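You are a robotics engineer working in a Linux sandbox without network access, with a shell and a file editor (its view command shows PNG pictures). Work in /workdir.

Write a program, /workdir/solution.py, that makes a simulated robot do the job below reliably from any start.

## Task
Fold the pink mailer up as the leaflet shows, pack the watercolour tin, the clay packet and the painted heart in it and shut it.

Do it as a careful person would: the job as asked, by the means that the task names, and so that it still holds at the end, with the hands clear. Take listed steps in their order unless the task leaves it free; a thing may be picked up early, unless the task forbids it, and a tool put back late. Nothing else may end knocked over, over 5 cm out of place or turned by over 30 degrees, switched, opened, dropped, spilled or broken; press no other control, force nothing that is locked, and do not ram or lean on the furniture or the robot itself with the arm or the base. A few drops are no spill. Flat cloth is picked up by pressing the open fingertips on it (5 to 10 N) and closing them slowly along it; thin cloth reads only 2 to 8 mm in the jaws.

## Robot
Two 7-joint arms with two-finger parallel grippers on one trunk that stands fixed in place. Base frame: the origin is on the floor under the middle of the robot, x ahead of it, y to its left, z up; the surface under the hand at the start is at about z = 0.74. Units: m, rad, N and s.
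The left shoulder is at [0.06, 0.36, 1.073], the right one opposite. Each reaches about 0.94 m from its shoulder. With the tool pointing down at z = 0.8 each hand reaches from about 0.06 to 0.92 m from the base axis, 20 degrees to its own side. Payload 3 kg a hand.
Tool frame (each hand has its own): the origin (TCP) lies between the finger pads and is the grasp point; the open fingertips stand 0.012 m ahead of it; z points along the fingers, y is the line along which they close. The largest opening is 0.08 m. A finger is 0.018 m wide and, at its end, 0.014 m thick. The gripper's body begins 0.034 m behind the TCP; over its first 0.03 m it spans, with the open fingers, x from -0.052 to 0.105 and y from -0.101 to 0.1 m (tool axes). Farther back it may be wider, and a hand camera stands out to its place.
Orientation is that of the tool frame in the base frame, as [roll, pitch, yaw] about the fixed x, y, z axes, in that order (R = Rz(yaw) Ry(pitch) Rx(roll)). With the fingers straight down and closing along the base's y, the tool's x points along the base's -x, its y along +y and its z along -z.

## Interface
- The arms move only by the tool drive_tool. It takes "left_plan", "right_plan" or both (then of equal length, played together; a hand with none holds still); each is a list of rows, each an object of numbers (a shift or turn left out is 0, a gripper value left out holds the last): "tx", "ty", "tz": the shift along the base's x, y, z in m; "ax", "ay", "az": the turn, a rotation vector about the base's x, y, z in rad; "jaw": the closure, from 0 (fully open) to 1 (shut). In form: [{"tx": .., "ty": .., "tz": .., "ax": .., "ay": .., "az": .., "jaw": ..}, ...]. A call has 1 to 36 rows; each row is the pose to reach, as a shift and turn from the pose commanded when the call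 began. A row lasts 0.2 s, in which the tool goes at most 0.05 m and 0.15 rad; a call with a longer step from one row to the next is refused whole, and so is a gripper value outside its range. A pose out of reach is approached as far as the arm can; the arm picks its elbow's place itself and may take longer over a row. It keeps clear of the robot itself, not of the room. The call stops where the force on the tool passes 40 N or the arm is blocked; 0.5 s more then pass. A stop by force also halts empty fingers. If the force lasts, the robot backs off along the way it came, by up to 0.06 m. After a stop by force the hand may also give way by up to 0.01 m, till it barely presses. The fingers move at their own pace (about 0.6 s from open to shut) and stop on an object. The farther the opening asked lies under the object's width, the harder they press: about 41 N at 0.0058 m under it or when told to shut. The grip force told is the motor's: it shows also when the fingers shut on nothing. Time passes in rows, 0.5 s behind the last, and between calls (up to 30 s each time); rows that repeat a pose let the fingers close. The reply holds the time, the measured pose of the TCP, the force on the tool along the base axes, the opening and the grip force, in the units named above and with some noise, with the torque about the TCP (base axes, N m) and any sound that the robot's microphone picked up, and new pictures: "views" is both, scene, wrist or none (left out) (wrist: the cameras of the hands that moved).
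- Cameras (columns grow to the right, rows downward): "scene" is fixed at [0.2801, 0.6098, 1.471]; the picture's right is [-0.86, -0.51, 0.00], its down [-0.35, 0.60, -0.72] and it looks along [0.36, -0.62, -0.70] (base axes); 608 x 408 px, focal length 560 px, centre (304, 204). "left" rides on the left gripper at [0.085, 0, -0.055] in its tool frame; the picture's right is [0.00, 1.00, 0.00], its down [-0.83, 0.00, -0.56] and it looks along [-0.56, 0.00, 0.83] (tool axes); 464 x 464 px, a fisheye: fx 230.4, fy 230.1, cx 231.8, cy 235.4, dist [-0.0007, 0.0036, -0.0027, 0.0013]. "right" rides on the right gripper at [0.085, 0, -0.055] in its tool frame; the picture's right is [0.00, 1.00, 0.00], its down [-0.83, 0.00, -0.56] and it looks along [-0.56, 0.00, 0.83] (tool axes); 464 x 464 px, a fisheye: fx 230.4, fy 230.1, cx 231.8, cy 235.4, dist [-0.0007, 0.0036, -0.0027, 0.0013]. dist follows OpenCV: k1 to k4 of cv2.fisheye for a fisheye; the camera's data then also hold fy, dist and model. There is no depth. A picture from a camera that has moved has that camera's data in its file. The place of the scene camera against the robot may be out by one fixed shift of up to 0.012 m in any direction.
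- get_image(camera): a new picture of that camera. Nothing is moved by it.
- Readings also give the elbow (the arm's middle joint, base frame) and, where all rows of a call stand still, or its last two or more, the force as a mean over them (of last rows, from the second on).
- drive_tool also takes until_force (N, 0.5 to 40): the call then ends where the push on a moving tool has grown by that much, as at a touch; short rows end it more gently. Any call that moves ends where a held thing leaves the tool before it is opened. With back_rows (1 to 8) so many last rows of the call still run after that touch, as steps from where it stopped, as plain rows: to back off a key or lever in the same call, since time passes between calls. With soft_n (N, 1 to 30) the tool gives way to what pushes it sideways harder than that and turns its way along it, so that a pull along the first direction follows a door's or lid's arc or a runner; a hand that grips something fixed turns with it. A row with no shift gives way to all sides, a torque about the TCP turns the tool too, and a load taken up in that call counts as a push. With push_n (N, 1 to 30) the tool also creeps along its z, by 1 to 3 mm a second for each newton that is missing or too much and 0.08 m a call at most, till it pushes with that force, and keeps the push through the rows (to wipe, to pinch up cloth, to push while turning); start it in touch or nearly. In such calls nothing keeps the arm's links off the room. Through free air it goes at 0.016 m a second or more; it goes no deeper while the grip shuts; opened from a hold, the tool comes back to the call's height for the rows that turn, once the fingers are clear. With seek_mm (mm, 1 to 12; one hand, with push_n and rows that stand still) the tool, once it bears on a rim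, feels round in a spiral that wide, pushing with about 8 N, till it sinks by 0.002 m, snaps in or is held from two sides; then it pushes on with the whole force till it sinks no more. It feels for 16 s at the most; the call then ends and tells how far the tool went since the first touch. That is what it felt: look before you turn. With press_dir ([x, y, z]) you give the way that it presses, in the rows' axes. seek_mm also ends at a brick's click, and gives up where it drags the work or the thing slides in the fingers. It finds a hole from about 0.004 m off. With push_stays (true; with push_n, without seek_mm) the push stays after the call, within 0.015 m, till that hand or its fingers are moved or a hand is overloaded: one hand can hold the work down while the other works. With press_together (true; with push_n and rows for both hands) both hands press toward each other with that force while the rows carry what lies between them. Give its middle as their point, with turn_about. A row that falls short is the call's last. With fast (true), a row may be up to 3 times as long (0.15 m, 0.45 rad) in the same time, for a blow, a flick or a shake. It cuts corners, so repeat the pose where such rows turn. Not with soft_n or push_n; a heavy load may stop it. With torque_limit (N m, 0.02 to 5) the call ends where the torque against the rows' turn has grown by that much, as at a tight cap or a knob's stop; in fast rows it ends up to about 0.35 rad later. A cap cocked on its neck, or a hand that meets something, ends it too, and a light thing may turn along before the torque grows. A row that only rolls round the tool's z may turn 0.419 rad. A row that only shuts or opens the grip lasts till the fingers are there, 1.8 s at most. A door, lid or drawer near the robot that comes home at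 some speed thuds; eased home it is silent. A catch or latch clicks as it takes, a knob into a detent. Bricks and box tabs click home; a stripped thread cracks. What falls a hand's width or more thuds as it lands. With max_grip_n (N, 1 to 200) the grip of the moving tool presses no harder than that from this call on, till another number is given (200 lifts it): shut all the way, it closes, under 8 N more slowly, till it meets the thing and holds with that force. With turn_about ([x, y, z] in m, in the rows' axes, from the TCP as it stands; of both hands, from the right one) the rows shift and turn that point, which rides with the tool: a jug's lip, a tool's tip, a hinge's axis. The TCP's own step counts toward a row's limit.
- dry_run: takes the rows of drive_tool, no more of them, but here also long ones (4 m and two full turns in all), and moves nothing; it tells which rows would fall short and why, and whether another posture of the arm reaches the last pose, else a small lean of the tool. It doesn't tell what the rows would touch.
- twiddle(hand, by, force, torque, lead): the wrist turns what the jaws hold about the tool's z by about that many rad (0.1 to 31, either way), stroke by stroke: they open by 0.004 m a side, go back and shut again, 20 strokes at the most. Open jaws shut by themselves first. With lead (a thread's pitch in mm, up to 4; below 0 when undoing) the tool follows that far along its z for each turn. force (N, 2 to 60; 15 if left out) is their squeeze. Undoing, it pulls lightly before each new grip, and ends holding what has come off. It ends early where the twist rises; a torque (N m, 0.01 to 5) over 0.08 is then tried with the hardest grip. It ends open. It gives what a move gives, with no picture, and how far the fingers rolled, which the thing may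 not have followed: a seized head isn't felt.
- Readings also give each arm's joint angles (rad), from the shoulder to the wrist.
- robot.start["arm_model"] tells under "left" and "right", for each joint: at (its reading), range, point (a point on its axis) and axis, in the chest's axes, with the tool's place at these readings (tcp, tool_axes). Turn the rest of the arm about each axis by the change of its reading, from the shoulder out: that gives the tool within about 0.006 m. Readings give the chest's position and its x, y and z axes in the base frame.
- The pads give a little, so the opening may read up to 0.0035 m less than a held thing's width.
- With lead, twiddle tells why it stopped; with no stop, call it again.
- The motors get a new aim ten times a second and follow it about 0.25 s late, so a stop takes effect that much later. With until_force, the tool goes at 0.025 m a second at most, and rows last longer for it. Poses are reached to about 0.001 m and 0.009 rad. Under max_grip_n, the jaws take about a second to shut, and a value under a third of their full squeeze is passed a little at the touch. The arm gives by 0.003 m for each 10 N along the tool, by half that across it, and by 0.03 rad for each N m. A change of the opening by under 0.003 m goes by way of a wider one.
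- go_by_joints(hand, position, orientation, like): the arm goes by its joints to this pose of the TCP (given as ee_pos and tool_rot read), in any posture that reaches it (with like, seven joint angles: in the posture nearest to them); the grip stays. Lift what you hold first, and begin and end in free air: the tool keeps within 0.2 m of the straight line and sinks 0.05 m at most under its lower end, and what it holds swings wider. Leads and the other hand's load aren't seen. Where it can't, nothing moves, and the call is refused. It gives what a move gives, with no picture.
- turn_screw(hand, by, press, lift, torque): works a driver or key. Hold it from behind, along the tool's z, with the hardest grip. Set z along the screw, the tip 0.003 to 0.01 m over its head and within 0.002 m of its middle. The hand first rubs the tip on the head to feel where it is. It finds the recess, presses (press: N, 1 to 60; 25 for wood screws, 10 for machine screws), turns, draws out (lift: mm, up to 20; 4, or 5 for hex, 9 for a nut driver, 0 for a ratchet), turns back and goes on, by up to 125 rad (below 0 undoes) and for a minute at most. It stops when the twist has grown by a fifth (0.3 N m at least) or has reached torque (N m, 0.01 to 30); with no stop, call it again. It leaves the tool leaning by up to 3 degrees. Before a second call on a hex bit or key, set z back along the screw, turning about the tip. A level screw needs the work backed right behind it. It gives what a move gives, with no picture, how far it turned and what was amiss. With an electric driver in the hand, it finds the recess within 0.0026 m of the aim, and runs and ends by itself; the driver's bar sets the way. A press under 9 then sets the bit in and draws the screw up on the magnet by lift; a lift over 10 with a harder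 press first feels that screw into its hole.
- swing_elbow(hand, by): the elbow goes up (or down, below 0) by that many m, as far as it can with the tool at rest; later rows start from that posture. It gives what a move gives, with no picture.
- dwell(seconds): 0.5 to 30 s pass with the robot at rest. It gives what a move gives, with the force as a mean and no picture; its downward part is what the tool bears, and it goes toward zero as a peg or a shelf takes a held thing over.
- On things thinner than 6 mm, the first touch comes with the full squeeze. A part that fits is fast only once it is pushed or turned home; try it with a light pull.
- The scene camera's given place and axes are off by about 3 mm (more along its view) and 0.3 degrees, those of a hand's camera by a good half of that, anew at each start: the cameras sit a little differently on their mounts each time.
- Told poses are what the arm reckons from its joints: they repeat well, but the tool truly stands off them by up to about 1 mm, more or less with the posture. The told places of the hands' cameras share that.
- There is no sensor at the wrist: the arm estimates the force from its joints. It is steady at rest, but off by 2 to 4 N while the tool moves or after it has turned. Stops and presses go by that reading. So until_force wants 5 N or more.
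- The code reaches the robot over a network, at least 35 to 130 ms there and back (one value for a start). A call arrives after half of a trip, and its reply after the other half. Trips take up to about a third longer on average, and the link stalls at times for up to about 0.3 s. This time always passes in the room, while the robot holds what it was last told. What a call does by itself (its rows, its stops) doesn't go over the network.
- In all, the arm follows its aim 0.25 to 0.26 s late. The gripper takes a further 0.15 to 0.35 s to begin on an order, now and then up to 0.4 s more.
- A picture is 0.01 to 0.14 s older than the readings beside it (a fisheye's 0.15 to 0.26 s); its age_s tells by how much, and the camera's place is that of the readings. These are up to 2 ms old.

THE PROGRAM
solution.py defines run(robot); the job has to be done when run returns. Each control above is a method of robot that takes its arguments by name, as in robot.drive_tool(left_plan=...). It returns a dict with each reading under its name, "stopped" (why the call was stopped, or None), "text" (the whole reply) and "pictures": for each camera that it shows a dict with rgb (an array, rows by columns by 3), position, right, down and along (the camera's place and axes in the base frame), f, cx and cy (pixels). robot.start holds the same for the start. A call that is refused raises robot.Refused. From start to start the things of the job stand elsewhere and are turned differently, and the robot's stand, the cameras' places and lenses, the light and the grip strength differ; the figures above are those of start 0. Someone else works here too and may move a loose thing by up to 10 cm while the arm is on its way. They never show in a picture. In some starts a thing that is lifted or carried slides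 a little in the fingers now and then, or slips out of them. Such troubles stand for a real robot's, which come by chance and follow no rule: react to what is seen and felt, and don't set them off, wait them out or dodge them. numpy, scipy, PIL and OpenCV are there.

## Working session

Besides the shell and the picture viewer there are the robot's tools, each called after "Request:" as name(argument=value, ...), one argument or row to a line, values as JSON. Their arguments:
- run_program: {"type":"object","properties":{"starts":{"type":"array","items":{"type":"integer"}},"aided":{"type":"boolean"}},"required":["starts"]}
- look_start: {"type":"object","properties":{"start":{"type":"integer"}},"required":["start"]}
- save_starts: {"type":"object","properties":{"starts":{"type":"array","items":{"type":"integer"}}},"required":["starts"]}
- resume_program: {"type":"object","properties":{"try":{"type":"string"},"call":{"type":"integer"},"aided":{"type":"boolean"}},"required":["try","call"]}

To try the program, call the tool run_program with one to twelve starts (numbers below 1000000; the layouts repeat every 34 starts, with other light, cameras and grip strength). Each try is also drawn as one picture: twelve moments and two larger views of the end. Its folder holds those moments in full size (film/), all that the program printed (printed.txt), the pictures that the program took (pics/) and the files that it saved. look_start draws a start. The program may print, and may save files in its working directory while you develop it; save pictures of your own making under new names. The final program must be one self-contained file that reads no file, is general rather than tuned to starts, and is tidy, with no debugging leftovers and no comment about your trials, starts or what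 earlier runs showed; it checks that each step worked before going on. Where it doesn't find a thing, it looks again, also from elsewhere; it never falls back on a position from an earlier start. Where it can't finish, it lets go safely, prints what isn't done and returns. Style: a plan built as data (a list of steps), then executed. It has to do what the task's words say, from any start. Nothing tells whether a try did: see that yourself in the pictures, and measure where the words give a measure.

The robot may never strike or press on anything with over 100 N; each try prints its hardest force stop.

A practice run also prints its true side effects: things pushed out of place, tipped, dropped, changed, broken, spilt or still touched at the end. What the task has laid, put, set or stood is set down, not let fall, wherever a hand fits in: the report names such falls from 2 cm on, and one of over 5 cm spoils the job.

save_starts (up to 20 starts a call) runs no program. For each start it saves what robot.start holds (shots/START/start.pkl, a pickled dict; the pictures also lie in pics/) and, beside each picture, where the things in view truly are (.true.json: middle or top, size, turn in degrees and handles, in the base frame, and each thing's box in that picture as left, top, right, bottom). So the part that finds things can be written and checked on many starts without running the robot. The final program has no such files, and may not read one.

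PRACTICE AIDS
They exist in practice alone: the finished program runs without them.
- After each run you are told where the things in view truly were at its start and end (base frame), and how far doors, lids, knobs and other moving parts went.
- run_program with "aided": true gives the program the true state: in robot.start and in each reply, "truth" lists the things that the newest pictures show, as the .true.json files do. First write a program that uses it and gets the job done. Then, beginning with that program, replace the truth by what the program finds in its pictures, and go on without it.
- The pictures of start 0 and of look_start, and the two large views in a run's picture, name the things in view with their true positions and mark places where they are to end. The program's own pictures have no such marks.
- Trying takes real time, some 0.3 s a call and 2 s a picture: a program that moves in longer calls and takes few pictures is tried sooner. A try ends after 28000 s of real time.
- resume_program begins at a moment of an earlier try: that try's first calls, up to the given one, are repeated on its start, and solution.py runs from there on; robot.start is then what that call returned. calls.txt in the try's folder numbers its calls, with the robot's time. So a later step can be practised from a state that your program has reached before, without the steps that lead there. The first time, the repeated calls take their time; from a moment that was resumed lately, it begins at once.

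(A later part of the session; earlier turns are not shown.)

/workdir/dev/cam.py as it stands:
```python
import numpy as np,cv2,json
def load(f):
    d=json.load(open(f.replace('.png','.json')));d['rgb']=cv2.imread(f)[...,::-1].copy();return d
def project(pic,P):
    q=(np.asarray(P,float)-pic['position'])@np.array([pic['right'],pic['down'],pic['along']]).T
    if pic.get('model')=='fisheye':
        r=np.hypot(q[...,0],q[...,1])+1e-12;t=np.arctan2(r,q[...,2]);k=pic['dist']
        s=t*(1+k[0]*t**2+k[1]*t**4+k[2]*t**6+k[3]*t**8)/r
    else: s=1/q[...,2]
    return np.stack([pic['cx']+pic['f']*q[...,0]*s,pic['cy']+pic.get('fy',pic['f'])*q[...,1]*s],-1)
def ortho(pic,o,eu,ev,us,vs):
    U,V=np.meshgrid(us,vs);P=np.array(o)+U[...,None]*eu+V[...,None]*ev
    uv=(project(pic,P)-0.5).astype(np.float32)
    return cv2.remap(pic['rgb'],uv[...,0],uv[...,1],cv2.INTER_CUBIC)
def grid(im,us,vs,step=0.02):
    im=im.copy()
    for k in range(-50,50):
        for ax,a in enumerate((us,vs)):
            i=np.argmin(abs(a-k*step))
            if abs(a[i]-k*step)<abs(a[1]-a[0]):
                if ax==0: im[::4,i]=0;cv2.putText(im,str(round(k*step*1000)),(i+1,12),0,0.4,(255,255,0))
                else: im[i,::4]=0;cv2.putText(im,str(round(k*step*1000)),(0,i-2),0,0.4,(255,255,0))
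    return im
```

View /workdir/pics/z.png

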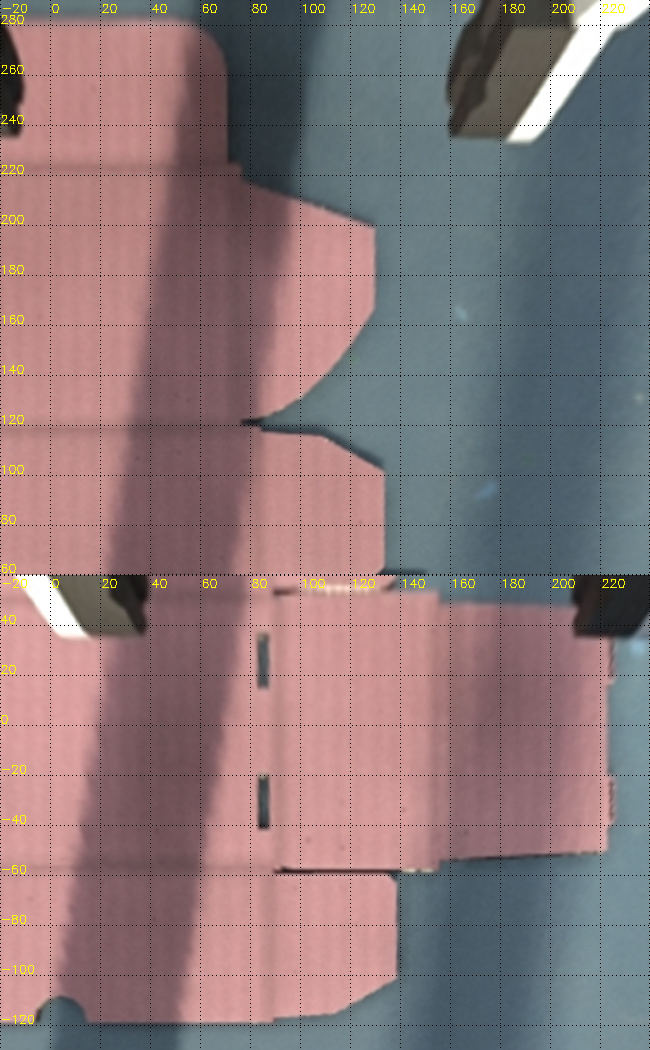

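```bash
cd /workdir/dev; cat > lib1.py <<'E'
import numpy as np, cv2, json, pickle, os, time
from scipy.spatial.transform import Rotation as Rot
np.set_printoptions(precision=1, suppress=True, linewidth=200)
DOWN=np.diag([-1.,1,-1]); HANDS=('left','right'); TIP=np.array([0,0,12.])
def rot(ax,deg): return Rot.from_euler(ax,deg,degrees=True).as_matrix()
def sind(a): return np.sin(np.radians(a))
def cosd(a): return np.cos(np.radians(a))
def att(yaw=0,lean=0,toward=0):
    """yaw 0: camera to -x. lean: body leans toward azimuth"""
    return Rot.from_rotvec(np.radians(lean)*np.array([-sind(toward),cosd(toward),0])).as_matrix()@rot('z',yaw)@DOWN
def P(p,R,jaw=None,at=TIP):
    return (np.array(p,float)-R@np.array(at,float),R,jaw)
SHORT={'back wall':'BW','front wall':'FW','left outer wall':'LO','right outer wall':'RO','left wall top':'LT','right wall top':'RT','left inner wall':'LI','right inner wall':'RI','left front ear':'LFE','right front ear':'RFE','left back ear':'LBE','right back ear':'RBE','lid':'LID','tuck flap':'TK','left lid wing':'LW','right lid wing':'RW'}
class Bot:
    """mm, mailer frame, z=0 table"""
    def __init__(s,robot,frame=None):
        s.r=robot; s.last=robot.start; s.cmd={}
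        if 'left_ee_pos' not in s.last: s.last=robot.dwell(seconds=0.5)
        s.o=np.array([563.,75,740]); s.F=np.eye(3)
        if frame is not None: s.o=np.array([frame[0],frame[1],740.]); s.F=rot('z',frame[2])
        for h in HANDS: s.sync(h)
    def world(s,h): return np.array(s.last[h+'_ee_pos'])*1000,Rot.from_euler('xyz',s.last[h+'_tool_rot']).as_matrix()
    def sync(s,h): s.cmd[h]=s.world(h)
    def tip(s,h,cmd=False,at=TIP):
        p,R=s.cmd[h] if cmd else s.world(h); return s.F.T@(p+R@np.array(at,float)-s.o)
    def R(s,h): return s.F.T@s.cmd[h][1]
    def rel(s,h,d,jaw=None): return P(s.tip(h,True)+d,s.R(h),jaw)
    def move(s,left=None,right=None,v=40,w=0.13,tag='',free=False,**kw):
        ways={h:(x if isinstance(x,list) else [x]) for h,x in zip(HANDS,(left,right)) if x is not None}
        m=max(map(len,ways.values())); cur=dict(s.cmd); rows={h:[] for h in ways}
        for k in range(m):
            seg={};n=1
            for h,wy in ways.items():
                p,R,j=wy[min(k,len(wy)-1)]; p=s.o+s.F@p; R=s.F@R
                rv=Rot.from_matrix(R@cur[h][1].T).as_rotvec(); seg[h]=(p,R,j,rv)
                n=max(n,int(np.ceil(max(np.linalg.norm(p-cur[h][0])/v,np.linalg.norm(rv)/w))))
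            for h,(p,R,j,rv) in seg.items():
                for i in range(1,n+1): rows[h].append((cur[h][0]+(p-cur[h][0])*i/n,Rot.from_rotvec(rv*i/n).as_matrix()@cur[h][1],j))
                cur[h]=(p,R)
        N=len(next(iter(rows.values())))
        for a in range(0,N,36):
            plans={}
            for h in ways:
                pl=[]
                for p,R,j in rows[h][a:a+36]:
                    r=dict(zip(('tx','ty','tz','ax','ay','az'),map(float,np.r_[(p-s.cmd[h][0])/1000,Rot.from_matrix(R@s.cmd[h][1].T).as_rotvec()])))
                    if j is not None: r['jaw']=float(1-j/80)
                    pl.append(r)
                plans[h+'_plan']=pl; s.cmd[h]=(p,R)
            s.last=s.r.drive_tool(**plans,**(kw if a+36>=N else {k:x for k,x in kw.items() if k!='views'}))
            extra=[l for l in s.last['text'].split('\n') if not l.startswith(('left','right','chest','clock'))]
            if extra: print('   !!',tag,extra)
            if s.last['stopped']:
                for h in ways: s.sync(h)
                break
            for h in ways:
                e=np.linalg.norm(s.world(h)[0]-s.cmd[h][0]); ea=Rot.from_matrix(s.world(h)[1]@s.cmd[h][1].T).magnitude()
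                if e>12 or ea>0.08: print('   !! off',tag,h,e,ea); s.sync(h)
                elif free: s.sync(h)
        if tag: s.show(tag,ways)
        return s.last
    def show(s,tag,hs=HANDS):
        print(f"{tag} t={s.last['clock']}",*[f"| {h[0]} {s.tip(h)} e{s.tip(h)-s.tip(h,True)} F{s.F.T@s.last[h+'_force']} g{s.last[h+'_finger_gap']*1000:.1f}" for h in hs])
    def truth(s,cams=(),r=None):
        r=r or s.last
        for c in cams: r=s.r.get_image(camera=c)
        T={t['name']:t for t in r.get('truth',[])}; s.T=T
        s.A={SHORT[n[12:]]:t['now'] for n,t in T.items() if 'now' in t and n[12:] in SHORT}
        m=T.get('pink mailer',{})
        print('     T',m.get('centre'),m.get('yaw'),m.get('tilt'),' '.join(f'{k}={s.A[k]:.0f}' for k in SHORT.values() if k in s.A and abs(s.A[k])>0.5))
E
cat lib1.py - > ../solution.py <<'E'
def run(robot):
    b=Bot(robot)
    RR=att(90,20,-90); RL=att(0,10,180)
    b.move(left=P([-135,60,40],DOWN,0),right=P([25,-70,40],RR,0),tag='pre',free=True)
    b.move(right=P([25,-70,-6],RR),v=4,until_force=8,tag='hold')
    b.move(right=b.rel('right',[0,0,0]),tag='still')
    b.move(right=b.rel('right',[0,0,-1]),tag='still')
    b.move(left=P([-132,60,-6],DOWN),v=4,until_force=5,tag='touch')
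    b.move(left=b.rel('left',[0,0,0]),tag='still')
    for i in range(3): b.move(left=b.rel('left',[0,0,1]),tag='up')
    b.sync('left')
    b.move(left=P([-132,60,0.5],DOWN),tag='z')
    for x in (-127,-126,-125,-124): b.move(left=P([x,60,0.5],DOWN),v=3,tag='in'); b.truth()
    def arc(a,r=61.3): return P([-54-r*cosd(a),60,0.5+r*sind(a)],DOWN,at=[-8.7,0,12])
    for a in (5,10,20): 
        b.move(left=arc(a),v=2,tag=f'a{a}'); b.truth()
    b.truth(['scene','left','right'])
    b.move(left=[arc(30,55),arc(45,50)],v=4,tag='a45'); b.truth(['left'])
    b.move(left=b.rel('left',[-50,0,0]),v=10,tag='back'); b.truth(['left'])
    b.last=robot.dwell(seconds=5); b.show('dw'); b.truth(['left'])
E
```

```text
(no output)
```

Request:
run_program(
  starts=[0],
  aided=true,
)

```text
start 0: the program ran to its end; ended at 34 s after 26 calls; force stops 0; side effects: gift box is still touched; picture: runs/004_start0/film.png
truly, at the start (base frame, m): pink mailer middle [0.563, 0.075, 0.741], turned -90.0 degrees; watercolour tin middle [0.635, -0.308, 0.754], turned -91.0 degrees; pink mailer inside top [0.567, 0.075, 0.743], turned -90.0 degrees; clay packet middle [0.55, -0.301, 0.754], turned -100.0 degrees; painted heart middle [0.465, -0.294, 0.754], turned -85.0 degrees; pink mailer back wall middle [0.649, 0.075, 0.741], turned to -0.0 degrees (shut 90.0, open 0.0); pink mailer left outer wall middle [0.563, 0.195, 0.741], turned to -0.0 degrees (shut 90.0, open 0.0); pink mailer left back ear middle [0.647, 0.184, 0.741], turned to 0.0 degrees (shut 90.0, open 0.0); pink mailer left wall top middle [0.563, 0.23, 0.741], turned to 0.0 degrees (shut 90.0, open 0.0); pink mailer front wall middle [0.478, 0.075, 0.741], turned to 0.0 degrees (shut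 90.0, open 0.0); pink mailer left front ear middle [0.479, 0.184, 0.741], turned to -0.0 degrees (shut 90.0, open 0.0); gift board middle [0.55, -0.301, 0.743], turned -95.0 degrees; pink mailer lid middle [0.732, 0.075, 0.741], turned to -0.0 degrees (shut 90.0, open 0.0); pink mailer left lid wing middle [0.733, 0.175, 0.741], turned to 0.0 degrees (shut 90.0, open 0.0); pink mailer left inner wall middle [0.563, 0.264, 0.741], turned to 0.0 degrees (shut 90.0, open 0.0); pink mailer right back ear middle [0.647, -0.034, 0.741], turned to 0.0 degrees (shut 90.0, open 0.0)
truly, at the end (base frame, m): pink mailer middle [0.566, 0.075, 0.741], turned -90.0 degrees; watercolour tin middle [0.635, -0.308, 0.754], turned -91.0 degrees; pink mailer inside top [0.57, 0.075, 0.743], turned -90.0 degrees; clay packet middle [0.55, -0.301, 0.754], turned -100.0 degrees; painted heart middle [0.465, -0.294, 0.754], turned -85.0 degrees; pink mailer right outer wall middle [0.566, -0.045, 0.742], turned to 0.0 degrees (shut 90.0, open 0.0); pink mailer right back ear middle [0.65, -0.034, 0.742], turned to 0.0 degrees (shut 90.0, open 0.0); pink mailer right wall top middle [0.566, -0.08, 0.742], turned to -0.0 degrees (shut 90.0, open 0.0); pink mailer left front ear middle [0.482, 0.184, 0.741], turned to -0.0 degrees (shut 90.0, open 0.0); pink mailer back wall middle [0.652, 0.075, 0.741], turned to -0.0 degrees (shut 90.0, open 0.0); pink mailer front wall middle [0.481, 0.075, 0.741], turned to 0.0 degrees (shut 90.0, open 0.0); pink mailer right front ear middle [0.482, -0.033, 0.742], turned to 0.0 degrees (shut 90.0, open 0.0); pink mailer right inner wall middle [0.565, -0.114, 0.742], turned to -0.0 degrees (shut 90.0, open 0.0); pink mailer right lid wing middle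 [0.735, -0.026, 0.741], turned to 0.0 degrees (shut 90.0, open 0.0); pink mailer lid middle [0.735, 0.075, 0.741], turned to 0.0 degrees (shut 90.0, open 0.0); pink mailer left outer wall middle [0.566, 0.195, 0.742], turned to 0.0 degrees (shut 90.0, open 0.0)
truly, parts that move: pink mailer back wall turns from 90 (shut) to 0 (open) degrees: -0 at the start, -0 to -0 on the way, -0 at the end; pink mailer left outer wall turns from 90 (shut) to 0 (open) degrees: -0 at the start, -0 to -0 on the way, 0 at the end; pink mailer left back ear turns from 90 (shut) to 0 (open) degrees: 0 at the start, 0 to 0 on the way, 0 at the end; pink mailer left wall top turns from 90 (shut) to 0 (open) degrees: 0 at the start, 0 to 0 on the way, -0 at the end; pink mailer front wall turns from 90 (shut) to 0 (open) degrees: 0 at the start, 0 to 0 on the way, 0 at the end; pink mailer left front ear turns from 90 (shut) to 0 (open) degrees: -0 at the start, -0 to -0 on the way, -0 at the end; pink mailer lid turns from 90 (shut) to 0 (open) degrees: -0 at the start, -0 to -0 on the way, 0 at the end; pink mailer left lid wing turns from 90 (shut) to 0 (open) degrees: 0 at the start, 0 to 0 on the way, 0 at the end
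pre t=3.3 | l [-135.4   60.2   40.6] e[0. 0. 0.] F[-0.6 -0.6  0.5] g0.0 | r [ 24.6 -69.9  40.4] e[0. 0. 0.] F[ 0.2 -3.4 -1.3] g0.0
   !! hold ["stopped in row 11 (right hand): the force on the tool changed by as much as was asked; the commanded pose now lies on the row's line, as far along as the tool got"]
hold t=6.1 | r [ 25.  -70.7   6.8] e[0. 0. 0.] F[0.8 1.4 2. ] g0.0
still t=7.0 | r [ 25.  -70.5   6.8] e[-0.   0.2  0. ] F[0.7 1.  1.3] g0.0
still t=7.9 | r [ 25.  -70.5   6.7] e[-0.   0.2  0.9] F[0.2 1.5 3.5] g0.0
   !! touch ["stopped in row 12 (left hand): the force on the tool changed by as much as was asked; the commanded pose now lies on the row's line, as far along as the tool got"]
touch t=11.0 | l [-131.7   59.5    0.3] e[0. 0. 0.] F[-0.4  2.   2.2] g0.0
still t=11.8 | l [-131.8   59.5    0.3] e[-0.1  0.   0. ] F[0.  1.3 0.8] g0.0
up t=12.7 | l [-132.4   60.4    1.5] e[-0.7  0.9  0.2] F[0.1 1.  0.6] g0.0
up t=13.5 | l [-132.4   60.3    2.4] e[-0.7  0.8  0.1] F[0.7 0.9 0.7] g0.0
up t=14.4 | l [-132.3   60.4    3.3] e[-0.6  0.9  0. ] F[0.7 0.9 0.6] g0.0
z t=15.3 | l [-131.7   59.6    1.1] e[ 0.3 -0.4  0.6] F[0.1 1.5 0.8] g0.0
in t=16.4 | l [-126.8   60.5    0.6] e[0.2 0.5 0.1] F[-0.5  1.8  0.7] g0.0
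     T [0.563, 0.075, 0.741] -90.0 0 
in t=17.2 | l [-126.2   59.7    0.3] e[-0.2 -0.3 -0.2] F[-0.6  1.5  0.7] g0.0
     T [0.563, 0.075, 0.741] -90.0 0 
in t=18.1 | l [-124.4   59.4    0.5] e[ 0.6 -0.6  0. ] F[-0.5  1.3  0.1] g0.0
     T [0.565, 0.075, 0.742] -90.0 0 
in t=18.9 | l [-123.5   59.9    0.6] e[ 0.5 -0.1  0.1] F[-0.7  1.1 -0.1] g0.0
     T [0.566, 0.075, 0.742] -90.0 0 
a5 t=20.2 | l [-123.3   59.5    5.8] e[ 0.4 -0.5 -0. ] F[-0.2  1.   0.4] g0.0
     T [0.566, 0.075, 0.741] -90.0 0 
a10 t=21.5 | l [-122.7   60.1   10.8] e[ 0.3  0.1 -0.3] F[ 0.4  0.4 -0.4] g0.0
     T [0.566, 0.075, 0.741] -90.0 0 
a20 t=23.4 | l [-120.4   60.    21.8] e[-0.1  0.   0.3] F[ 0.3  0.2 -1.1] g0.0
     T [0.566, 0.075, 0.741] -90.0 0 
     T [0.566, 0.075, 0.741] -90.0 0 
a45 t=26.0 | l [-97.3  59.4  35.7] e[ 0.7 -0.6 -0.2] F[-0.2  0.5 -0.2] g0.0
     T [0.566, 0.075, 0.741] -90.0 0 
back t=27.8 | l [-148.4   59.8   35.7] e[-0.3 -0.2 -0.2] F[-0.4  0.4  0.1] g0.0
     T [0.566, 0.075, 0.741] -90.0 0 
dw t=33.6 | l [-148.2   59.8   35.7] e[-0.2 -0.2 -0.2] F[-0.5  0.3  0.1] g0.0 | r [ 25.  -70.5   6.8] e[-0.   0.2  1. ] F[1.7 1.2 0.9] g0.0
     T [0.566, 0.075, 0.741] -90.0 0
```

```bash
cd /workdir; d=$(ls -d runs/*|tail -1); cat $d/printed.txt; ls $d/pics/*.png
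```

```text
pre t=3.3 | l [-135.4   60.2   40.6] e[0. 0. 0.] F[-0.6 -0.6  0.5] g0.0 | r [ 24.6 -69.9  40.4] e[0. 0. 0.] F[ 0.2 -3.4 -1.3] g0.0
   !! hold ["stopped in row 11 (right hand): the force on the tool changed by as much as was asked; the commanded pose now lies on the row's line, as far along as the tool got"]
hold t=6.1 | r [ 25.  -70.7   6.8] e[0. 0. 0.] F[0.8 1.4 2. ] g0.0
still t=7.0 | r [ 25.  -70.5   6.8] e[-0.   0.2  0. ] F[0.7 1.  1.3] g0.0
still t=7.9 | r [ 25.  -70.5   6.7] e[-0.   0.2  0.9] F[0.2 1.5 3.5] g0.0
   !! touch ["stopped in row 12 (left hand): the force on the tool changed by as much as was asked; the commanded pose now lies on the row's line, as far along as the tool got"]
touch t=11.0 | l [-131.7   59.5    0.3] e[0. 0. 0.] F[-0.4  2.   2.2] g0.0
still t=11.8 | l [-131.8   59.5    0.3] e[-0.1  0.   0. ] F[0.  1.3 0.8] g0.0
up t=12.7 | l [-132.4   60.4    1.5] e[-0.7  0.9  0.2] F[0.1 1.  0.6] g0.0
up t=13.5 | l [-132.4   60.3    2.4] e[-0.7  0.8  0.1] F[0.7 0.9 0.7] g0.0
up t=14.4 | l [-132.3   60.4    3.3] e[-0.6  0.9  0. ] F[0.7 0.9 0.6] g0.0
z t=15.3 | l [-131.7   59.6    1.1] e[ 0.3 -0.4  0.6] F[0.1 1.5 0.8] g0.0
in t=16.4 | l [-126.8   60.5    0.6] e[0.2 0.5 0.1] F[-0.5  1.8  0.7] g0.0
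     T [0.563, 0.075, 0.741] -90.0 0 
in t=17.2 | l [-126.2   59.7    0.3] e[-0.2 -0.3 -0.2] F[-0.6  1.5  0.7] g0.0
     T [0.563, 0.075, 0.741] -90.0 0 
in t=18.1 | l [-124.4   59.4    0.5] e[ 0.6 -0.6  0. ] F[-0.5  1.3  0.1] g0.0
     T [0.565, 0.075, 0.742] -90.0 0 
in t=18.9 | l [-123.5   59.9    0.6] e[ 0.5 -0.1  0.1] F[-0.7  1.1 -0.1] g0.0
     T [0.566, 0.075, 0.742] -90.0 0 
a5 t=20.2 | l [-123.3   59.5    5.8] e[ 0.4 -0.5 -0. ] F[-0.2  1.   0.4] g0.0
     T [0.566, 0.075, 0.741] -90.0 0 
a10 t=21.5 | l [-122.7   60.1   10.8] e[ 0.3  0.1 -0.3] F[ 0.4  0.4 -0.4] g0.0
     T [0.566, 0.075, 0.741] -90.0 0 
a20 t=23.4 | l [-120.4   60.    21.8] e[-0.1  0.   0.3] F[ 0.3  0.2 -1.1] g0.0
     T [0.566, 0.075, 0.741] -90.0 0 
     T [0.566, 0.075, 0.741] -90.0 0 
a45 t=26.0 | l [-97.3  59.4  35.7] e[ 0.7 -0.6 -0.2] F[-0.2  0.5 -0.2] g0.0
     T [0.566, 0.075, 0.741] -90.0 0 
back t=27.8 | l [-148.4   59.8   35.7] e[-0.3 -0.2 -0.2] F[-0.4  0.4  0.1] g0.0
     T [0.566, 0.075, 0.741] -90.0 0 
dw t=33.6 | l [-148.2   59.8   35.7] e[-0.2 -0.2 -0.2] F[-0.5  0.3  0.1] g0.0 | r [ 25.  -70.5   6.8] e[-0.   0.2  1. ] F[1.7 1.2 0.9] g0.0
     T [0.566, 0.075, 0.741] -90.0 0 
runs/004_start0/pics/000_left.png
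runs/004_start0/pics/000_right.png
runs/004_start0/pics/000_scene.png
runs/004_start0/pics/022_scene.png
runs/004_start0/pics/023_left.png
runs/004_start0/pics/024_right.png
runs/004_start0/pics/026_left.png
runs/004_start0/pics/028_left.png
runs/004_start0/pics/031_left.png
```

```bash
cd /workdir/dev; cat >> lib1.py <<'E'
import builtins
def print(*a,**k):
    with open('log.txt','a') as f: builtins.print(*a,**k,file=f)
E
cat > /workdir/dev/last.sh <<'E'
#!/bin/bash
d=$(ls -d /workdir/runs/*|sort -V|tail -1); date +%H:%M; echo $d; cat $d/log.txt; ls $d/pics/ | grep png | tr '\n' ' ' | sed 's/.png//g'
E
chmod +x last.sh
cat lib1.py - > ../solution.py <<'E'
def run(robot):
    b=Bot(robot)
    RR=att(90,20,-90); RL=att(0,10,180)
    b.move(left=P([-135,60,40],DOWN,0),right=P([25,-70,40],RR,0),tag='pre',free=True)
    b.move(right=P([25,-70,12],RR),left=P([-132,60,5],DOWN),v=10)
    b.move(right=P([25,-70,2],RR),left=P([-132,60,0.7],DOWN),v=2,tag='hold')
    for x in (-126,-125,-124): b.move(left=P([x,60,0.7],DOWN),v=3,tag='in'); b.truth()
    def arc(a,r=61.3): return P([-54-r*cosd(a),60,0.7+r*sind(a)],DOWN,at=[-8.7,0,12])
    for a in (5,10,20): 
        b.move(left=arc(a),v=2,tag=f'a{a}'); b.truth()
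    b.truth(['left','right'])
    b.move(left=[arc(30,55),arc(45,50)],v=4,tag='a45'); b.truth()
    b.move(left=b.rel('left',[-50,0,-20]),v=10,tag='back'); b.truth()
    b.last=robot.dwell(seconds=5); b.show('dw'); b.truth()
E
```

```text
(no output)
```

Request:
run_program(
  starts=[0],
  aided=true,
)

```text
start 0: the program ran to its end; ended at 24 s after 14 calls; force stops 0; side effects: gift box is still touched; picture: runs/005_start0/film.png
truly, at the start (base frame, m): pink mailer middle [0.563, 0.075, 0.741], turned -90.0 degrees; watercolour tin middle [0.635, -0.308, 0.754], turned -91.0 degrees; pink mailer inside top [0.567, 0.075, 0.743], turned -90.0 degrees; clay packet middle [0.55, -0.301, 0.754], turned -100.0 degrees; painted heart middle [0.465, -0.294, 0.754], turned -85.0 degrees; pink mailer back wall middle [0.649, 0.075, 0.741], turned to -0.0 degrees (shut 90.0, open 0.0); pink mailer left outer wall middle [0.563, 0.195, 0.741], turned to -0.0 degrees (shut 90.0, open 0.0); pink mailer left back ear middle [0.647, 0.184, 0.741], turned to 0.0 degrees (shut 90.0, open 0.0); pink mailer left wall top middle [0.563, 0.23, 0.741], turned to 0.0 degrees (shut 90.0, open 0.0); pink mailer front wall middle [0.478, 0.075, 0.741], turned to 0.0 degrees (shut 90.0, open 0.0); pink mailer left front ear middle [0.479, 0.184, 0.741], turned to -0.0 degrees (shut 90.0, open 0.0); gift board middle [0.55, -0.301, 0.743], turned -95.0 degrees; pink mailer lid middle [0.732, 0.075, 0.741], turned to -0.0 degrees (shut 90.0, open 0.0); pink mailer left lid wing middle [0.733, 0.175, 0.741], turned to 0.0 degrees (shut 90.0, open 0.0); pink mailer left inner wall middle [0.563, 0.264, 0.741], turned to 0.0 degrees (shut 90.0, open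 0.0); pink mailer right back ear middle [0.647, -0.034, 0.741], turned to 0.0 degrees (shut 90.0, open 0.0)
truly, at the end (base frame, m): pink mailer middle [0.565, 0.076, 0.741], turned -91.0 degrees; watercolour tin middle [0.635, -0.308, 0.754], turned -91.0 degrees; pink mailer inside top [0.569, 0.076, 0.743], turned -91.0 degrees; painted heart middle [0.465, -0.294, 0.754], turned -85.0 degrees; pink mailer right outer wall middle [0.563, -0.044, 0.742], turned to 0.1 degrees (shut 90.0, open 0.0); pink mailer right back ear middle [0.648, -0.034, 0.742], turned to 0.1 degrees (shut 90.0, open 0.0); pink mailer right wall top middle [0.563, -0.079, 0.742], turned to -0.0 degrees (shut 90.0, open 0.0); pink mailer left front ear middle [0.482, 0.185, 0.742], turned to 0.0 degrees (shut 90.0, open 0.0); pink mailer front wall middle [0.48, 0.077, 0.742], turned to 1.2 degrees (shut 90.0, open 0.0); pink mailer back wall middle [0.65, 0.075, 0.741], turned to 0.0 degrees (shut 90.0, open 0.0); pink mailer right front ear middle [0.48, -0.032, 0.742], turned to 0.0 degrees (shut 90.0, open 0.0); pink mailer right inner wall middle [0.563, -0.114, 0.742], turned to -0.0 degrees (shut 90.0, open 0.0); pink mailer right lid wing middle [0.733, -0.026, 0.742], turned to 0.0 degrees (shut 90.0, open 0.0); pink mailer lid middle [0.734, 0.074, 0.742], turned to -0.0 degrees (shut 90.0, open 0.0); pink mailer left outer wall middle [0.566, 0.196, 0.742], turned to -0.0 degrees (shut 90.0, open 0.0); pink mailer left wall top middle [0.566, 0.23, 0.742], turned to -0.0 degrees (shut 90.0, open 0.0)
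truly, parts that move: pink mailer back wall turns from 90 (shut) to 0 (open) degrees: -0 at the start, -0 to -0 on the way, 0 at the end; pink mailer left outer wall turns from 90 (shut) to 0 (open) degrees: -0 at the start, -0 to -0 on the way, -0 at the end; pink mailer left back ear turns from 90 (shut) to 0 (open) degrees: 0 at the start, 0 to 0 on the way, 0 at the end; pink mailer left wall top turns from 90 (shut) to 0 (open) degrees: 0 at the start, 0 to 0 on the way, -0 at the end; pink mailer front wall turns from 90 (shut) to 0 (open) degrees: 0 at the start, 0 to 1.2 on the way, 1.2 at the end; pink mailer left front ear turns from 90 (shut) to 0 (open) degrees: -0 at the start, -0 to -0 on the way, 0 at the end; pink mailer lid turns from 90 (shut) to 0 (open) degrees: -0 at the start, -0 to -0 on the way, -0 at the end; pink mailer left lid wing turns from 90 (shut) to 0 (open) degrees: 0 at the start, 0 to 0 on the way, 0 at the end
```

```bash
/workdir/dev/last.sh
```

```text
21:31
/workdir/runs/005_start0
pre t=3.3 | l [-135.4   60.2   40.6] e[0. 0. 0.] F[-0.6 -0.6  0.5] g0.0 | r [ 24.6 -69.9  40.4] e[0. 0. 0.] F[ 0.2 -3.4 -1.3] g0.0
hold t=6.4 | l [-131.5   59.6    0.5] e[ 0.5 -0.4 -0.2] F[-0.7  0.   0.3] g0.0 | r [ 25.1 -70.6   6.7] e[ 0.1 -0.6  4.7] F[-2.1 -4.8 10.5] g0.0
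in t=7.6 | l [-126.    59.8    0.7] e[-0.  -0.2  0. ] F[-0.2 -0.1  0.1] g0.0
     T [0.563, 0.075, 0.741] -90.0 0 
in t=8.5 | l [-125.3   60.1    0.7] e[-0.3  0.1  0. ] F[-2.   0.5  0.3] g0.0
     T [0.564, 0.075, 0.741] -90.0 0 
in t=9.4 | l [-124.7   59.7    0.4] e[-0.7 -0.3 -0.3] F[-2.7  0.6  2.1] g0.0
     T [0.564, 0.075, 0.741] -90.0 0 
a5 t=10.7 | l [-123.8   59.7    5.8] e[-0.  -0.3 -0.2] F[0.1 0.4 0.2] g0.0
     T [0.565, 0.075, 0.741] -91.0 0 FW=1
a10 t=11.9 | l [-123.2   60.    10.3] e[-0.2  0.  -1. ] F[0.2 0.3 0.1] g0.0
     T [0.565, 0.075, 0.741] -91.0 0 FW=1
a20 t=13.8 | l [-120.6   60.2   20.7] e[-0.3  0.2 -1. ] F[ 0.7 -0.2  0.3] g0.0
     T [0.565, 0.075, 0.741] -91.0 0 FW=1
     T [0.565, 0.075, 0.741] -91.0 0 FW=1
a45 t=16.3 | l [-98.   59.7  35.9] e[ 0.  -0.3 -0.2] F[-0.7  0.5  0.4] g0.0
     T [0.565, 0.076, 0.741] -91.0 0 FW=1
back t=18.1 | l [-147.7   59.6   16.2] e[ 0.4 -0.4  0.1] F[ 0.2 -0.4 -0.8] g0.0
     T [0.565, 0.076, 0.741] -91.0 0 FW=1
dw t=23.8 | l [-147.5   59.6   15.4] e[ 0.5 -0.4 -0.7] F[ 0.1 -0.8 -0.6] g0.0 | r [ 26.3 -70.3   6.7] e[ 1.3 -0.3  4.7] F[ 1.1 -4.  10. ] g0.0
     T [0.565, 0.076, 0.741] -91.0 0 FW=1
000_left 000_right 000_scene 012_left 013_right 
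```

```bash
cd /workdir/dev; python3 - <<'E'
from cam import *
from scipy.spatial.transform import Rotation as Rot
d='../runs/003_start0/pics/'
R=Rot.from_euler('xyz',[3.14,0.242,-3.142]).as_matrix();o=[0.554,0.0005,0.8886]
us=np.arange(-0.12,0.13,0.0004);vs=np.arange(-0.16,0.03,0.0004)
a=grid(ortho(load(d+'015_right.png'),o,R[:,0],R[:,2],us,vs),us,vs)
R2=Rot.from_euler('z',np.pi/2).as_matrix()@R
b=grid(ortho(load(d+'017_right.png'),o,R2[:,1],R2[:,2],us,vs),us,vs)
cv2.imwrite('../pics/z.png',np.hstack([a,b])[...,::-1])
E
```

```text
(no output)
```

View /workdir/pics/z.png

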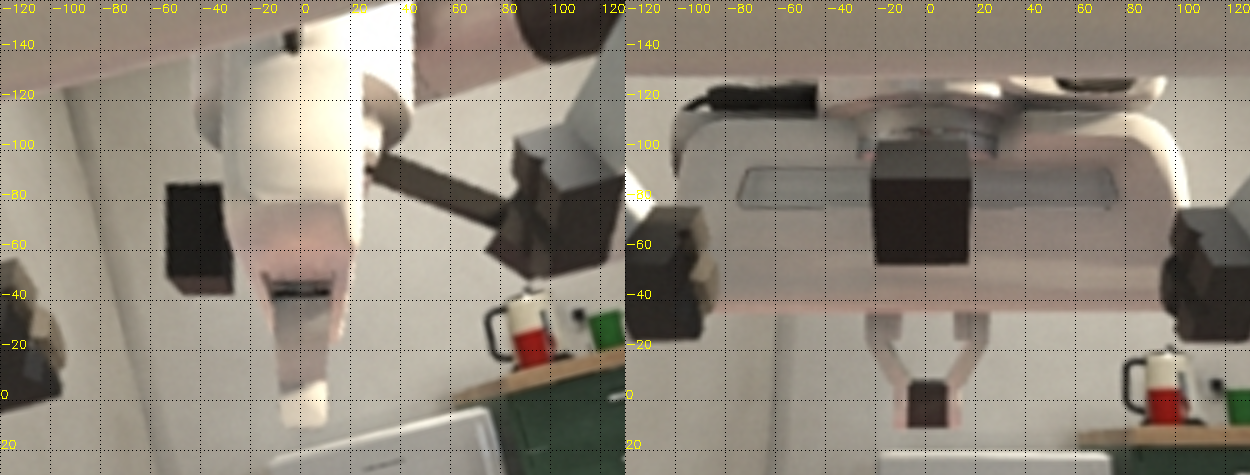

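```bash
cd /workdir/dev; cat lib1.py - > ../solution.py <<'E'
def run(robot):
    b=Bot(robot)
    RR=att(90,22,-90)
    Y=70
    b.move(left=P([-135,Y,40],DOWN,0),right=P([10,-70,40],RR,50),tag='pre',free=True)
    b.move(right=P([10,-70,12],RR),left=P([-132,Y,5],DOWN),v=10)
    b.move(right=P([10,-70,-2],RR),left=P([-132,Y,0.7],DOWN),v=2,tag='hold')
    for x in (-126,-125,-124): b.move(left=P([x,Y,0.7],DOWN),v=3,tag='in'); b.truth()
    def arc(a,r=61.0): return P([-54-r*cosd(a),Y,0.7+r*sind(a)],DOWN,at=[-8.7,0,12])
    for a in (3,6,10,20): 
        b.move(left=arc(a),v=2,tag=f'a{a}'); b.truth()
    b.truth(['left','right'])
    if b.A['FW']<10: return
    for amax in (45,70,90):
        b.move(left=[arc(a,50) for a in range(20,amax+1,5)],v=6,tag=f'a{amax}'); b.truth()
        b.move(left=[arc(a,50) for a in range(amax,10,-5)],v=6,tag='back'); b.truth()
        b.last=robot.dwell(seconds=5); b.truth()
    b.truth(['left','right'])
    b.move(left=[arc(a,50) for a in range(20,91,5)],v=6,tag=f'a90 hold'); b.truth()
    b.last=robot.dwell(seconds=20); b.truth()
    b.move(left=[arc(a,50) for a in range(90,10,-5)],v=6,tag='back'); b.truth()
    b.last=robot.dwell(seconds=5); b.truth()
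    b.last=robot.dwell(seconds=20); b.truth()
    b.move(right=b.rel('right',[0,0,30]));b.move(right=P([5,-170,20],RR));b.move(right=P([5,-170,-2],RR),v=3)
    for amax in (105,120,135):
        b.move(left=[arc(a,50) for a in range(20,amax+1,5)],v=6,tag=f'a{amax}'); b.truth()
        b.move(left=[arc(a,50) for a in range(amax,10,-5)],v=6,tag='back'); b.truth()
        b.last=robot.dwell(seconds=5); b.truth()
    b.truth(['left','right'])
E
```

```text
(no output)
```

Request:
run_program(
  starts=[0],
  aided=true,
)

```text
start 0: the program ran to its end; ended at 15 s after 12 calls; force stops 0; side effects: gift box is still touched; picture: runs/006_start0/film.png
truly, at the start (base frame, m): pink mailer middle [0.563, 0.075, 0.741], turned -90.0 degrees; watercolour tin middle [0.635, -0.308, 0.754], turned -91.0 degrees; pink mailer inside top [0.567, 0.075, 0.743], turned -90.0 degrees; clay packet middle [0.55, -0.301, 0.754], turned -100.0 degrees; painted heart middle [0.465, -0.294, 0.754], turned -85.0 degrees; pink mailer back wall middle [0.649, 0.075, 0.741], turned to -0.0 degrees (shut 90.0, open 0.0); pink mailer left outer wall middle [0.563, 0.195, 0.741], turned to -0.0 degrees (shut 90.0, open 0.0); pink mailer left back ear middle [0.647, 0.184, 0.741], turned to 0.0 degrees (shut 90.0, open 0.0); pink mailer left wall top middle [0.563, 0.23, 0.741], turned to 0.0 degrees (shut 90.0, open 0.0); pink mailer front wall middle [0.478, 0.075, 0.741], turned to 0.0 degrees (shut 90.0, open 0.0); pink mailer left front ear middle [0.479, 0.184, 0.741], turned to -0.0 degrees (shut 90.0, open 0.0); gift board middle [0.55, -0.301, 0.743], turned -95.0 degrees; pink mailer lid middle [0.732, 0.075, 0.741], turned to -0.0 degrees (shut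 90.0, open 0.0); pink mailer left lid wing middle [0.733, 0.175, 0.741], turned to 0.0 degrees (shut 90.0, open 0.0); pink mailer left inner wall middle [0.563, 0.264, 0.741], turned to 0.0 degrees (shut 90.0, open 0.0); pink mailer right back ear middle [0.647, -0.034, 0.741], turned to 0.0 degrees (shut 90.0, open 0.0)
truly, at the end (base frame, m): pink mailer middle [0.564, 0.075, 0.741], turned -90.0 degrees; watercolour tin middle [0.635, -0.308, 0.754], turned -91.0 degrees; pink mailer inside top [0.568, 0.075, 0.743], turned -90.0 degrees; pink mailer right outer wall middle [0.564, -0.045, 0.741], turned to 0.0 degrees (shut 90.0, open 0.0); pink mailer left front ear middle [0.481, 0.185, 0.742], turned to -0.0 degrees (shut 90.0, open 0.0); pink mailer right back ear middle [0.648, -0.034, 0.742], turned to 0.0 degrees (shut 90.0, open 0.0); pink mailer right wall top middle [0.564, -0.079, 0.742], turned to -0.0 degrees (shut 90.0, open 0.0); pink mailer front wall middle [0.479, 0.076, 0.742], turned to 0.9 degrees (shut 90.0, open 0.0); pink mailer right front ear middle [0.48, -0.033, 0.742], turned to 0.0 degrees (shut 90.0, open 0.0); pink mailer back wall middle [0.65, 0.075, 0.741], turned to 0.0 degrees (shut 90.0, open 0.0); pink mailer right inner wall middle [0.563, -0.114, 0.742], turned to -0.0 degrees (shut 90.0, open 0.0); pink mailer left outer wall middle [0.565, 0.195, 0.742], turned to 0.0 degrees (shut 90.0, open 0.0); pink mailer left wall top middle [0.565, 0.23, 0.742], turned to -0.0 degrees (shut 90.0, open 0.0); pink mailer right lid wing middle [0.733, -0.025, 0.742], turned to 0.0 degrees (shut 90.0, open 0.0); pink mailer left inner wall middle [0.565, 0.265, 0.742], turned to -0.0 degrees (shut 90.0, open 0.0); pink mailer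 lid middle [0.734, 0.075, 0.742], turned to -0.0 degrees (shut 90.0, open 0.0)
truly, parts that move: pink mailer back wall turns from 90 (shut) to 0 (open) degrees: -0 at the start, -0 to -0 on the way, 0 at the end; pink mailer left outer wall turns from 90 (shut) to 0 (open) degrees: -0 at the start, -0 to -0 on the way, 0 at the end; pink mailer left back ear turns from 90 (shut) to 0 (open) degrees: 0 at the start, 0 to 0 on the way, 0 at the end; pink mailer left wall top turns from 90 (shut) to 0 (open) degrees: 0 at the start, 0 to 0 on the way, -0 at the end; pink mailer front wall turns from 90 (shut) to 0 (open) degrees: 0 at the start, 0 to 2.2 on the way, 0.9 at the end; pink mailer left front ear turns from 90 (shut) to 0 (open) degrees: -0 at the start, -0 to -0 on the way, -0 at the end; pink mailer lid turns from 90 (shut) to 0 (open) degrees: -0 at the start, -0 to -0 on the way, -0 at the end; pink mailer left lid wing turns from 90 (shut) to 0 (open) degrees: 0 at the start, 0 to 0 on the way, 0 at the end
```

```bash
/workdir/dev/last.sh
```

```text
21:33
/workdir/runs/006_start0
pre t=3.4 | l [-135.4   69.7   40. ] e[0. 0. 0.] F[-0.4 -0.6  0.3] g0.0 | r [  9.6 -69.8  39.9] e[0. 0. 0.] F[ 0.3 -3.6 -2.4] g50.0
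hold t=7.0 | l [-132.6   70.2    0.9] e[-0.6  0.2  0.2] F[-0.8 -0.6  0.1] g0.0 | r [ 11.2 -70.5   6.9] e[ 1.2 -0.5  8.9] F[-6.2 -6.2 19.8] g50.3
in t=8.0 | l [-126.4   70.3    1.5] e[-0.4  0.3  0.8] F[-0.3 -0.8  0.3] g0.0
     T [0.563, 0.075, 0.741] -90.0 0 
in t=8.9 | l [-125.6   70.     1. ] e[-0.6  0.   0.3] F[-1.2 -1.1  0.1] g0.0
     T [0.563, 0.075, 0.741] -90.0 0 
in t=9.7 | l [-124.8   70.3    1.1] e[-0.8  0.3  0.4] F[-2.8  0.3  0.6] g0.0
     T [0.564, 0.075, 0.741] -90.0 0 
a3 t=10.8 | l [-124.7   70.2    3.9] e[-1.1  0.2  0. ] F[-2.7  0.4 -0.4] g0.0
     T [0.564, 0.075, 0.741] -90.0 0 FW=2
a6 t=11.9 | l [-123.6   70.5    7.1] e[-0.3  0.5  0. ] F[ 0.  -0.1 -0.5] g0.0
     T [0.564, 0.075, 0.741] -90.0 0 FW=1
a10 t=13.1 | l [-122.7   70.3   11.4] e[0.  0.3 0.1] F[ 0.2 -0.3 -0.5] g0.0
     T [0.564, 0.075, 0.741] -90.0 0 FW=1
a20 t=15.0 | l [-119.8   69.8   21.9] e[ 0.2 -0.2  0.3] F[ 0.2  0.8 -0.8] g0.0
     T [0.564, 0.075, 0.741] -90.0 0 FW=1
     T [0.564, 0.075, 0.741] -90.0 0 FW=1
000_left 000_right 000_scene 013_left 014_right 
```

```bash
cd /workdir/dev; cat lib1.py - > ../solution.py <<'E'
def run(robot):
    b=Bot(robot)
    RS={1:att(-90),-1:att(90)}
    def both(f,**k): return b.move(left=f(1),right=f(-1),**k)
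    X=-80; AT=[-8.7,0,12]
    def pt(s,y,z): return P([X,s*y,z],RS[s],0,at=AT)
    def arc(s,a,r): return pt(s,85+r*cosd(a),r*sind(a))
    both(lambda s:pt(s,142,40),tag='pre',free=True)
    both(lambda s:pt(s,142,5),v=10)
    both(lambda s:pt(s,140,-0.5),v=2,tag='down'); b.truth(['left','right'])
    for y in (134,133,132,131): both(lambda s:pt(s,y,-0.3),v=2,tag=f'in{y}'); b.truth()
    for a in (4,8,12,20,30,40):
        both(lambda s:arc(s,a,46),v=3,tag=f'a{a}'); b.truth()
    b.truth(['left','right'])
    if b.A.get('LFE',0)<10 and b.A.get('RFE',0)<10: return
    both(lambda s:pt(s,145,30),v=5,tag='rel'); b.truth()
    b.last=robot.dwell(seconds=5); b.truth()
    both(lambda s:pt(s,145,1),v=10)
    for amax in (70,90,110,130):
        both(lambda s:[pt(s,134,1)]+[arc(s,a,38) for a in range(20,amax+1,10)],v=8,tag=f'a{amax}'); b.truth()
        if amax==110: b.last=robot.dwell(seconds=20); b.show('held'); b.truth()
        both(lambda s:[arc(s,a,38) for a in range(amax,60,-10)]+[pt(s,145,30),pt(s,145,1)],v=10,tag='back'); b.truth()
        b.last=robot.dwell(seconds=10); b.truth()
    b.truth(['left','right'])
E
```

```text
(no output)
```

Request:
run_program(
  starts=[0],
  aided=true,
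)

```text
start 0: the program ran to its end; ended at 116 s after 35 calls; force stops 0; side effects: none; picture: runs/007_start0/film.png
truly, at the start (base frame, m): pink mailer middle [0.563, 0.075, 0.741], turned -90.0 degrees; watercolour tin middle [0.635, -0.308, 0.754], turned -91.0 degrees; pink mailer inside top [0.567, 0.075, 0.743], turned -90.0 degrees; clay packet middle [0.55, -0.301, 0.754], turned -100.0 degrees; painted heart middle [0.465, -0.294, 0.754], turned -85.0 degrees; pink mailer back wall middle [0.649, 0.075, 0.741], turned to -0.0 degrees (shut 90.0, open 0.0); pink mailer left outer wall middle [0.563, 0.195, 0.741], turned to -0.0 degrees (shut 90.0, open 0.0); pink mailer left back ear middle [0.647, 0.184, 0.741], turned to 0.0 degrees (shut 90.0, open 0.0); pink mailer left wall top middle [0.563, 0.23, 0.741], turned to 0.0 degrees (shut 90.0, open 0.0); pink mailer front wall middle [0.478, 0.075, 0.741], turned to 0.0 degrees (shut 90.0, open 0.0); pink mailer left front ear middle [0.479, 0.184, 0.741], turned to -0.0 degrees (shut 90.0, open 0.0); gift board middle [0.55, -0.301, 0.743], turned -95.0 degrees; pink mailer lid middle [0.732, 0.075, 0.741], turned to -0.0 degrees (shut 90.0, open 0.0); pink mailer left lid wing middle [0.733, 0.175, 0.741], turned to 0.0 degrees (shut 90.0, open 0.0); pink mailer left inner wall middle [0.563, 0.264, 0.741], turned to 0.0 degrees (shut 90.0, open 0.0); pink mailer right back ear middle [0.647, -0.034, 0.741], turned to 0.0 degrees (shut 90.0, open 0.0)
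truly, at the end (base frame, m): pink mailer middle [0.561, 0.074, 0.742], turned -90.0 degrees; pink mailer right front ear middle [0.477, -0.018, 0.764], turned to 72.3 degrees (shut 90.0, open 0.0); pink mailer left front ear middle [0.477, 0.167, 0.764], turned to 70.3 degrees (shut 90.0, open 0.0); pink mailer right wall top middle [0.561, -0.081, 0.742], turned to 0.0 degrees (shut 90.0, open 0.0); pink mailer left wall top middle [0.562, 0.229, 0.742], turned to -0.0 degrees (shut 90.0, open 0.0); pink mailer right outer wall middle [0.561, -0.046, 0.742], turned to 0.1 degrees (shut 90.0, open 0.0); pink mailer left inner wall middle [0.562, 0.263, 0.742], turned to -0.0 degrees (shut 90.0, open 0.0); pink mailer left outer wall middle [0.562, 0.194, 0.742], turned to 0.0 degrees (shut 90.0, open 0.0); pink mailer right inner wall middle [0.561, -0.115, 0.742], turned to 0.0 degrees (shut 90.0, open 0.0); pink mailer front wall middle [0.476, 0.074, 0.741], turned to 0.0 degrees (shut 90.0, open 0.0); pink mailer right back ear middle [0.645, -0.035, 0.742], turned to 0.1 degrees (shut 90.0, open 0.0); pink mailer left back ear middle [0.646, 0.183, 0.742], turned to 0.0 degrees (shut 90.0, open 0.0); pink mailer back wall middle [0.647, 0.074, 0.742], turned to -0.0 degrees (shut 90.0, open 0.0); gift board middle [0.55, -0.301, 0.743], turned -95.0 degrees; pink mailer right lid wing middle [0.731, -0.026, 0.742], turned to 0.2 degrees (shut 90.0, open 0.0); pink mailer left lid wing middle [0.731, 0.174, 0.742], turned to 0.0 degrees (shut 90.0, open 0.0)
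truly, parts that move: pink mailer back wall turns from 90 (shut) to 0 (open) degrees: -0 at the start, -0 to -0 on the way, -0 at the end; pink mailer left outer wall turns from 90 (shut) to 0 (open) degrees: -0 at the start, -0.1 to -0 on the way, 0 at the end; pink mailer left back ear turns from 90 (shut) to 0 (open) degrees: 0 at the start, 0 to 0 on the way, 0 at the end; pink mailer left wall top turns from 90 (shut) to 0 (open) degrees: 0 at the start, 0 to 0 on the way, -0 at the end; pink mailer front wall turns from 90 (shut) to 0 (open) degrees: 0 at the start, 0 to 0 on the way, 0 at the end; pink mailer left front ear turns from 90 (shut) to 0 (open) degrees: -0 at the start, -0 to 134 on the way, 70.3 at the end; pink mailer lid turns from 90 (shut) to 0 (open) degrees: -0 at the start, -0 to -0 on the way, -0 at the end; pink mailer left lid wing turns from 90 (shut) to 0 (open) degrees: 0 at the start, 0 to 0 on the way, 0 at the end
```

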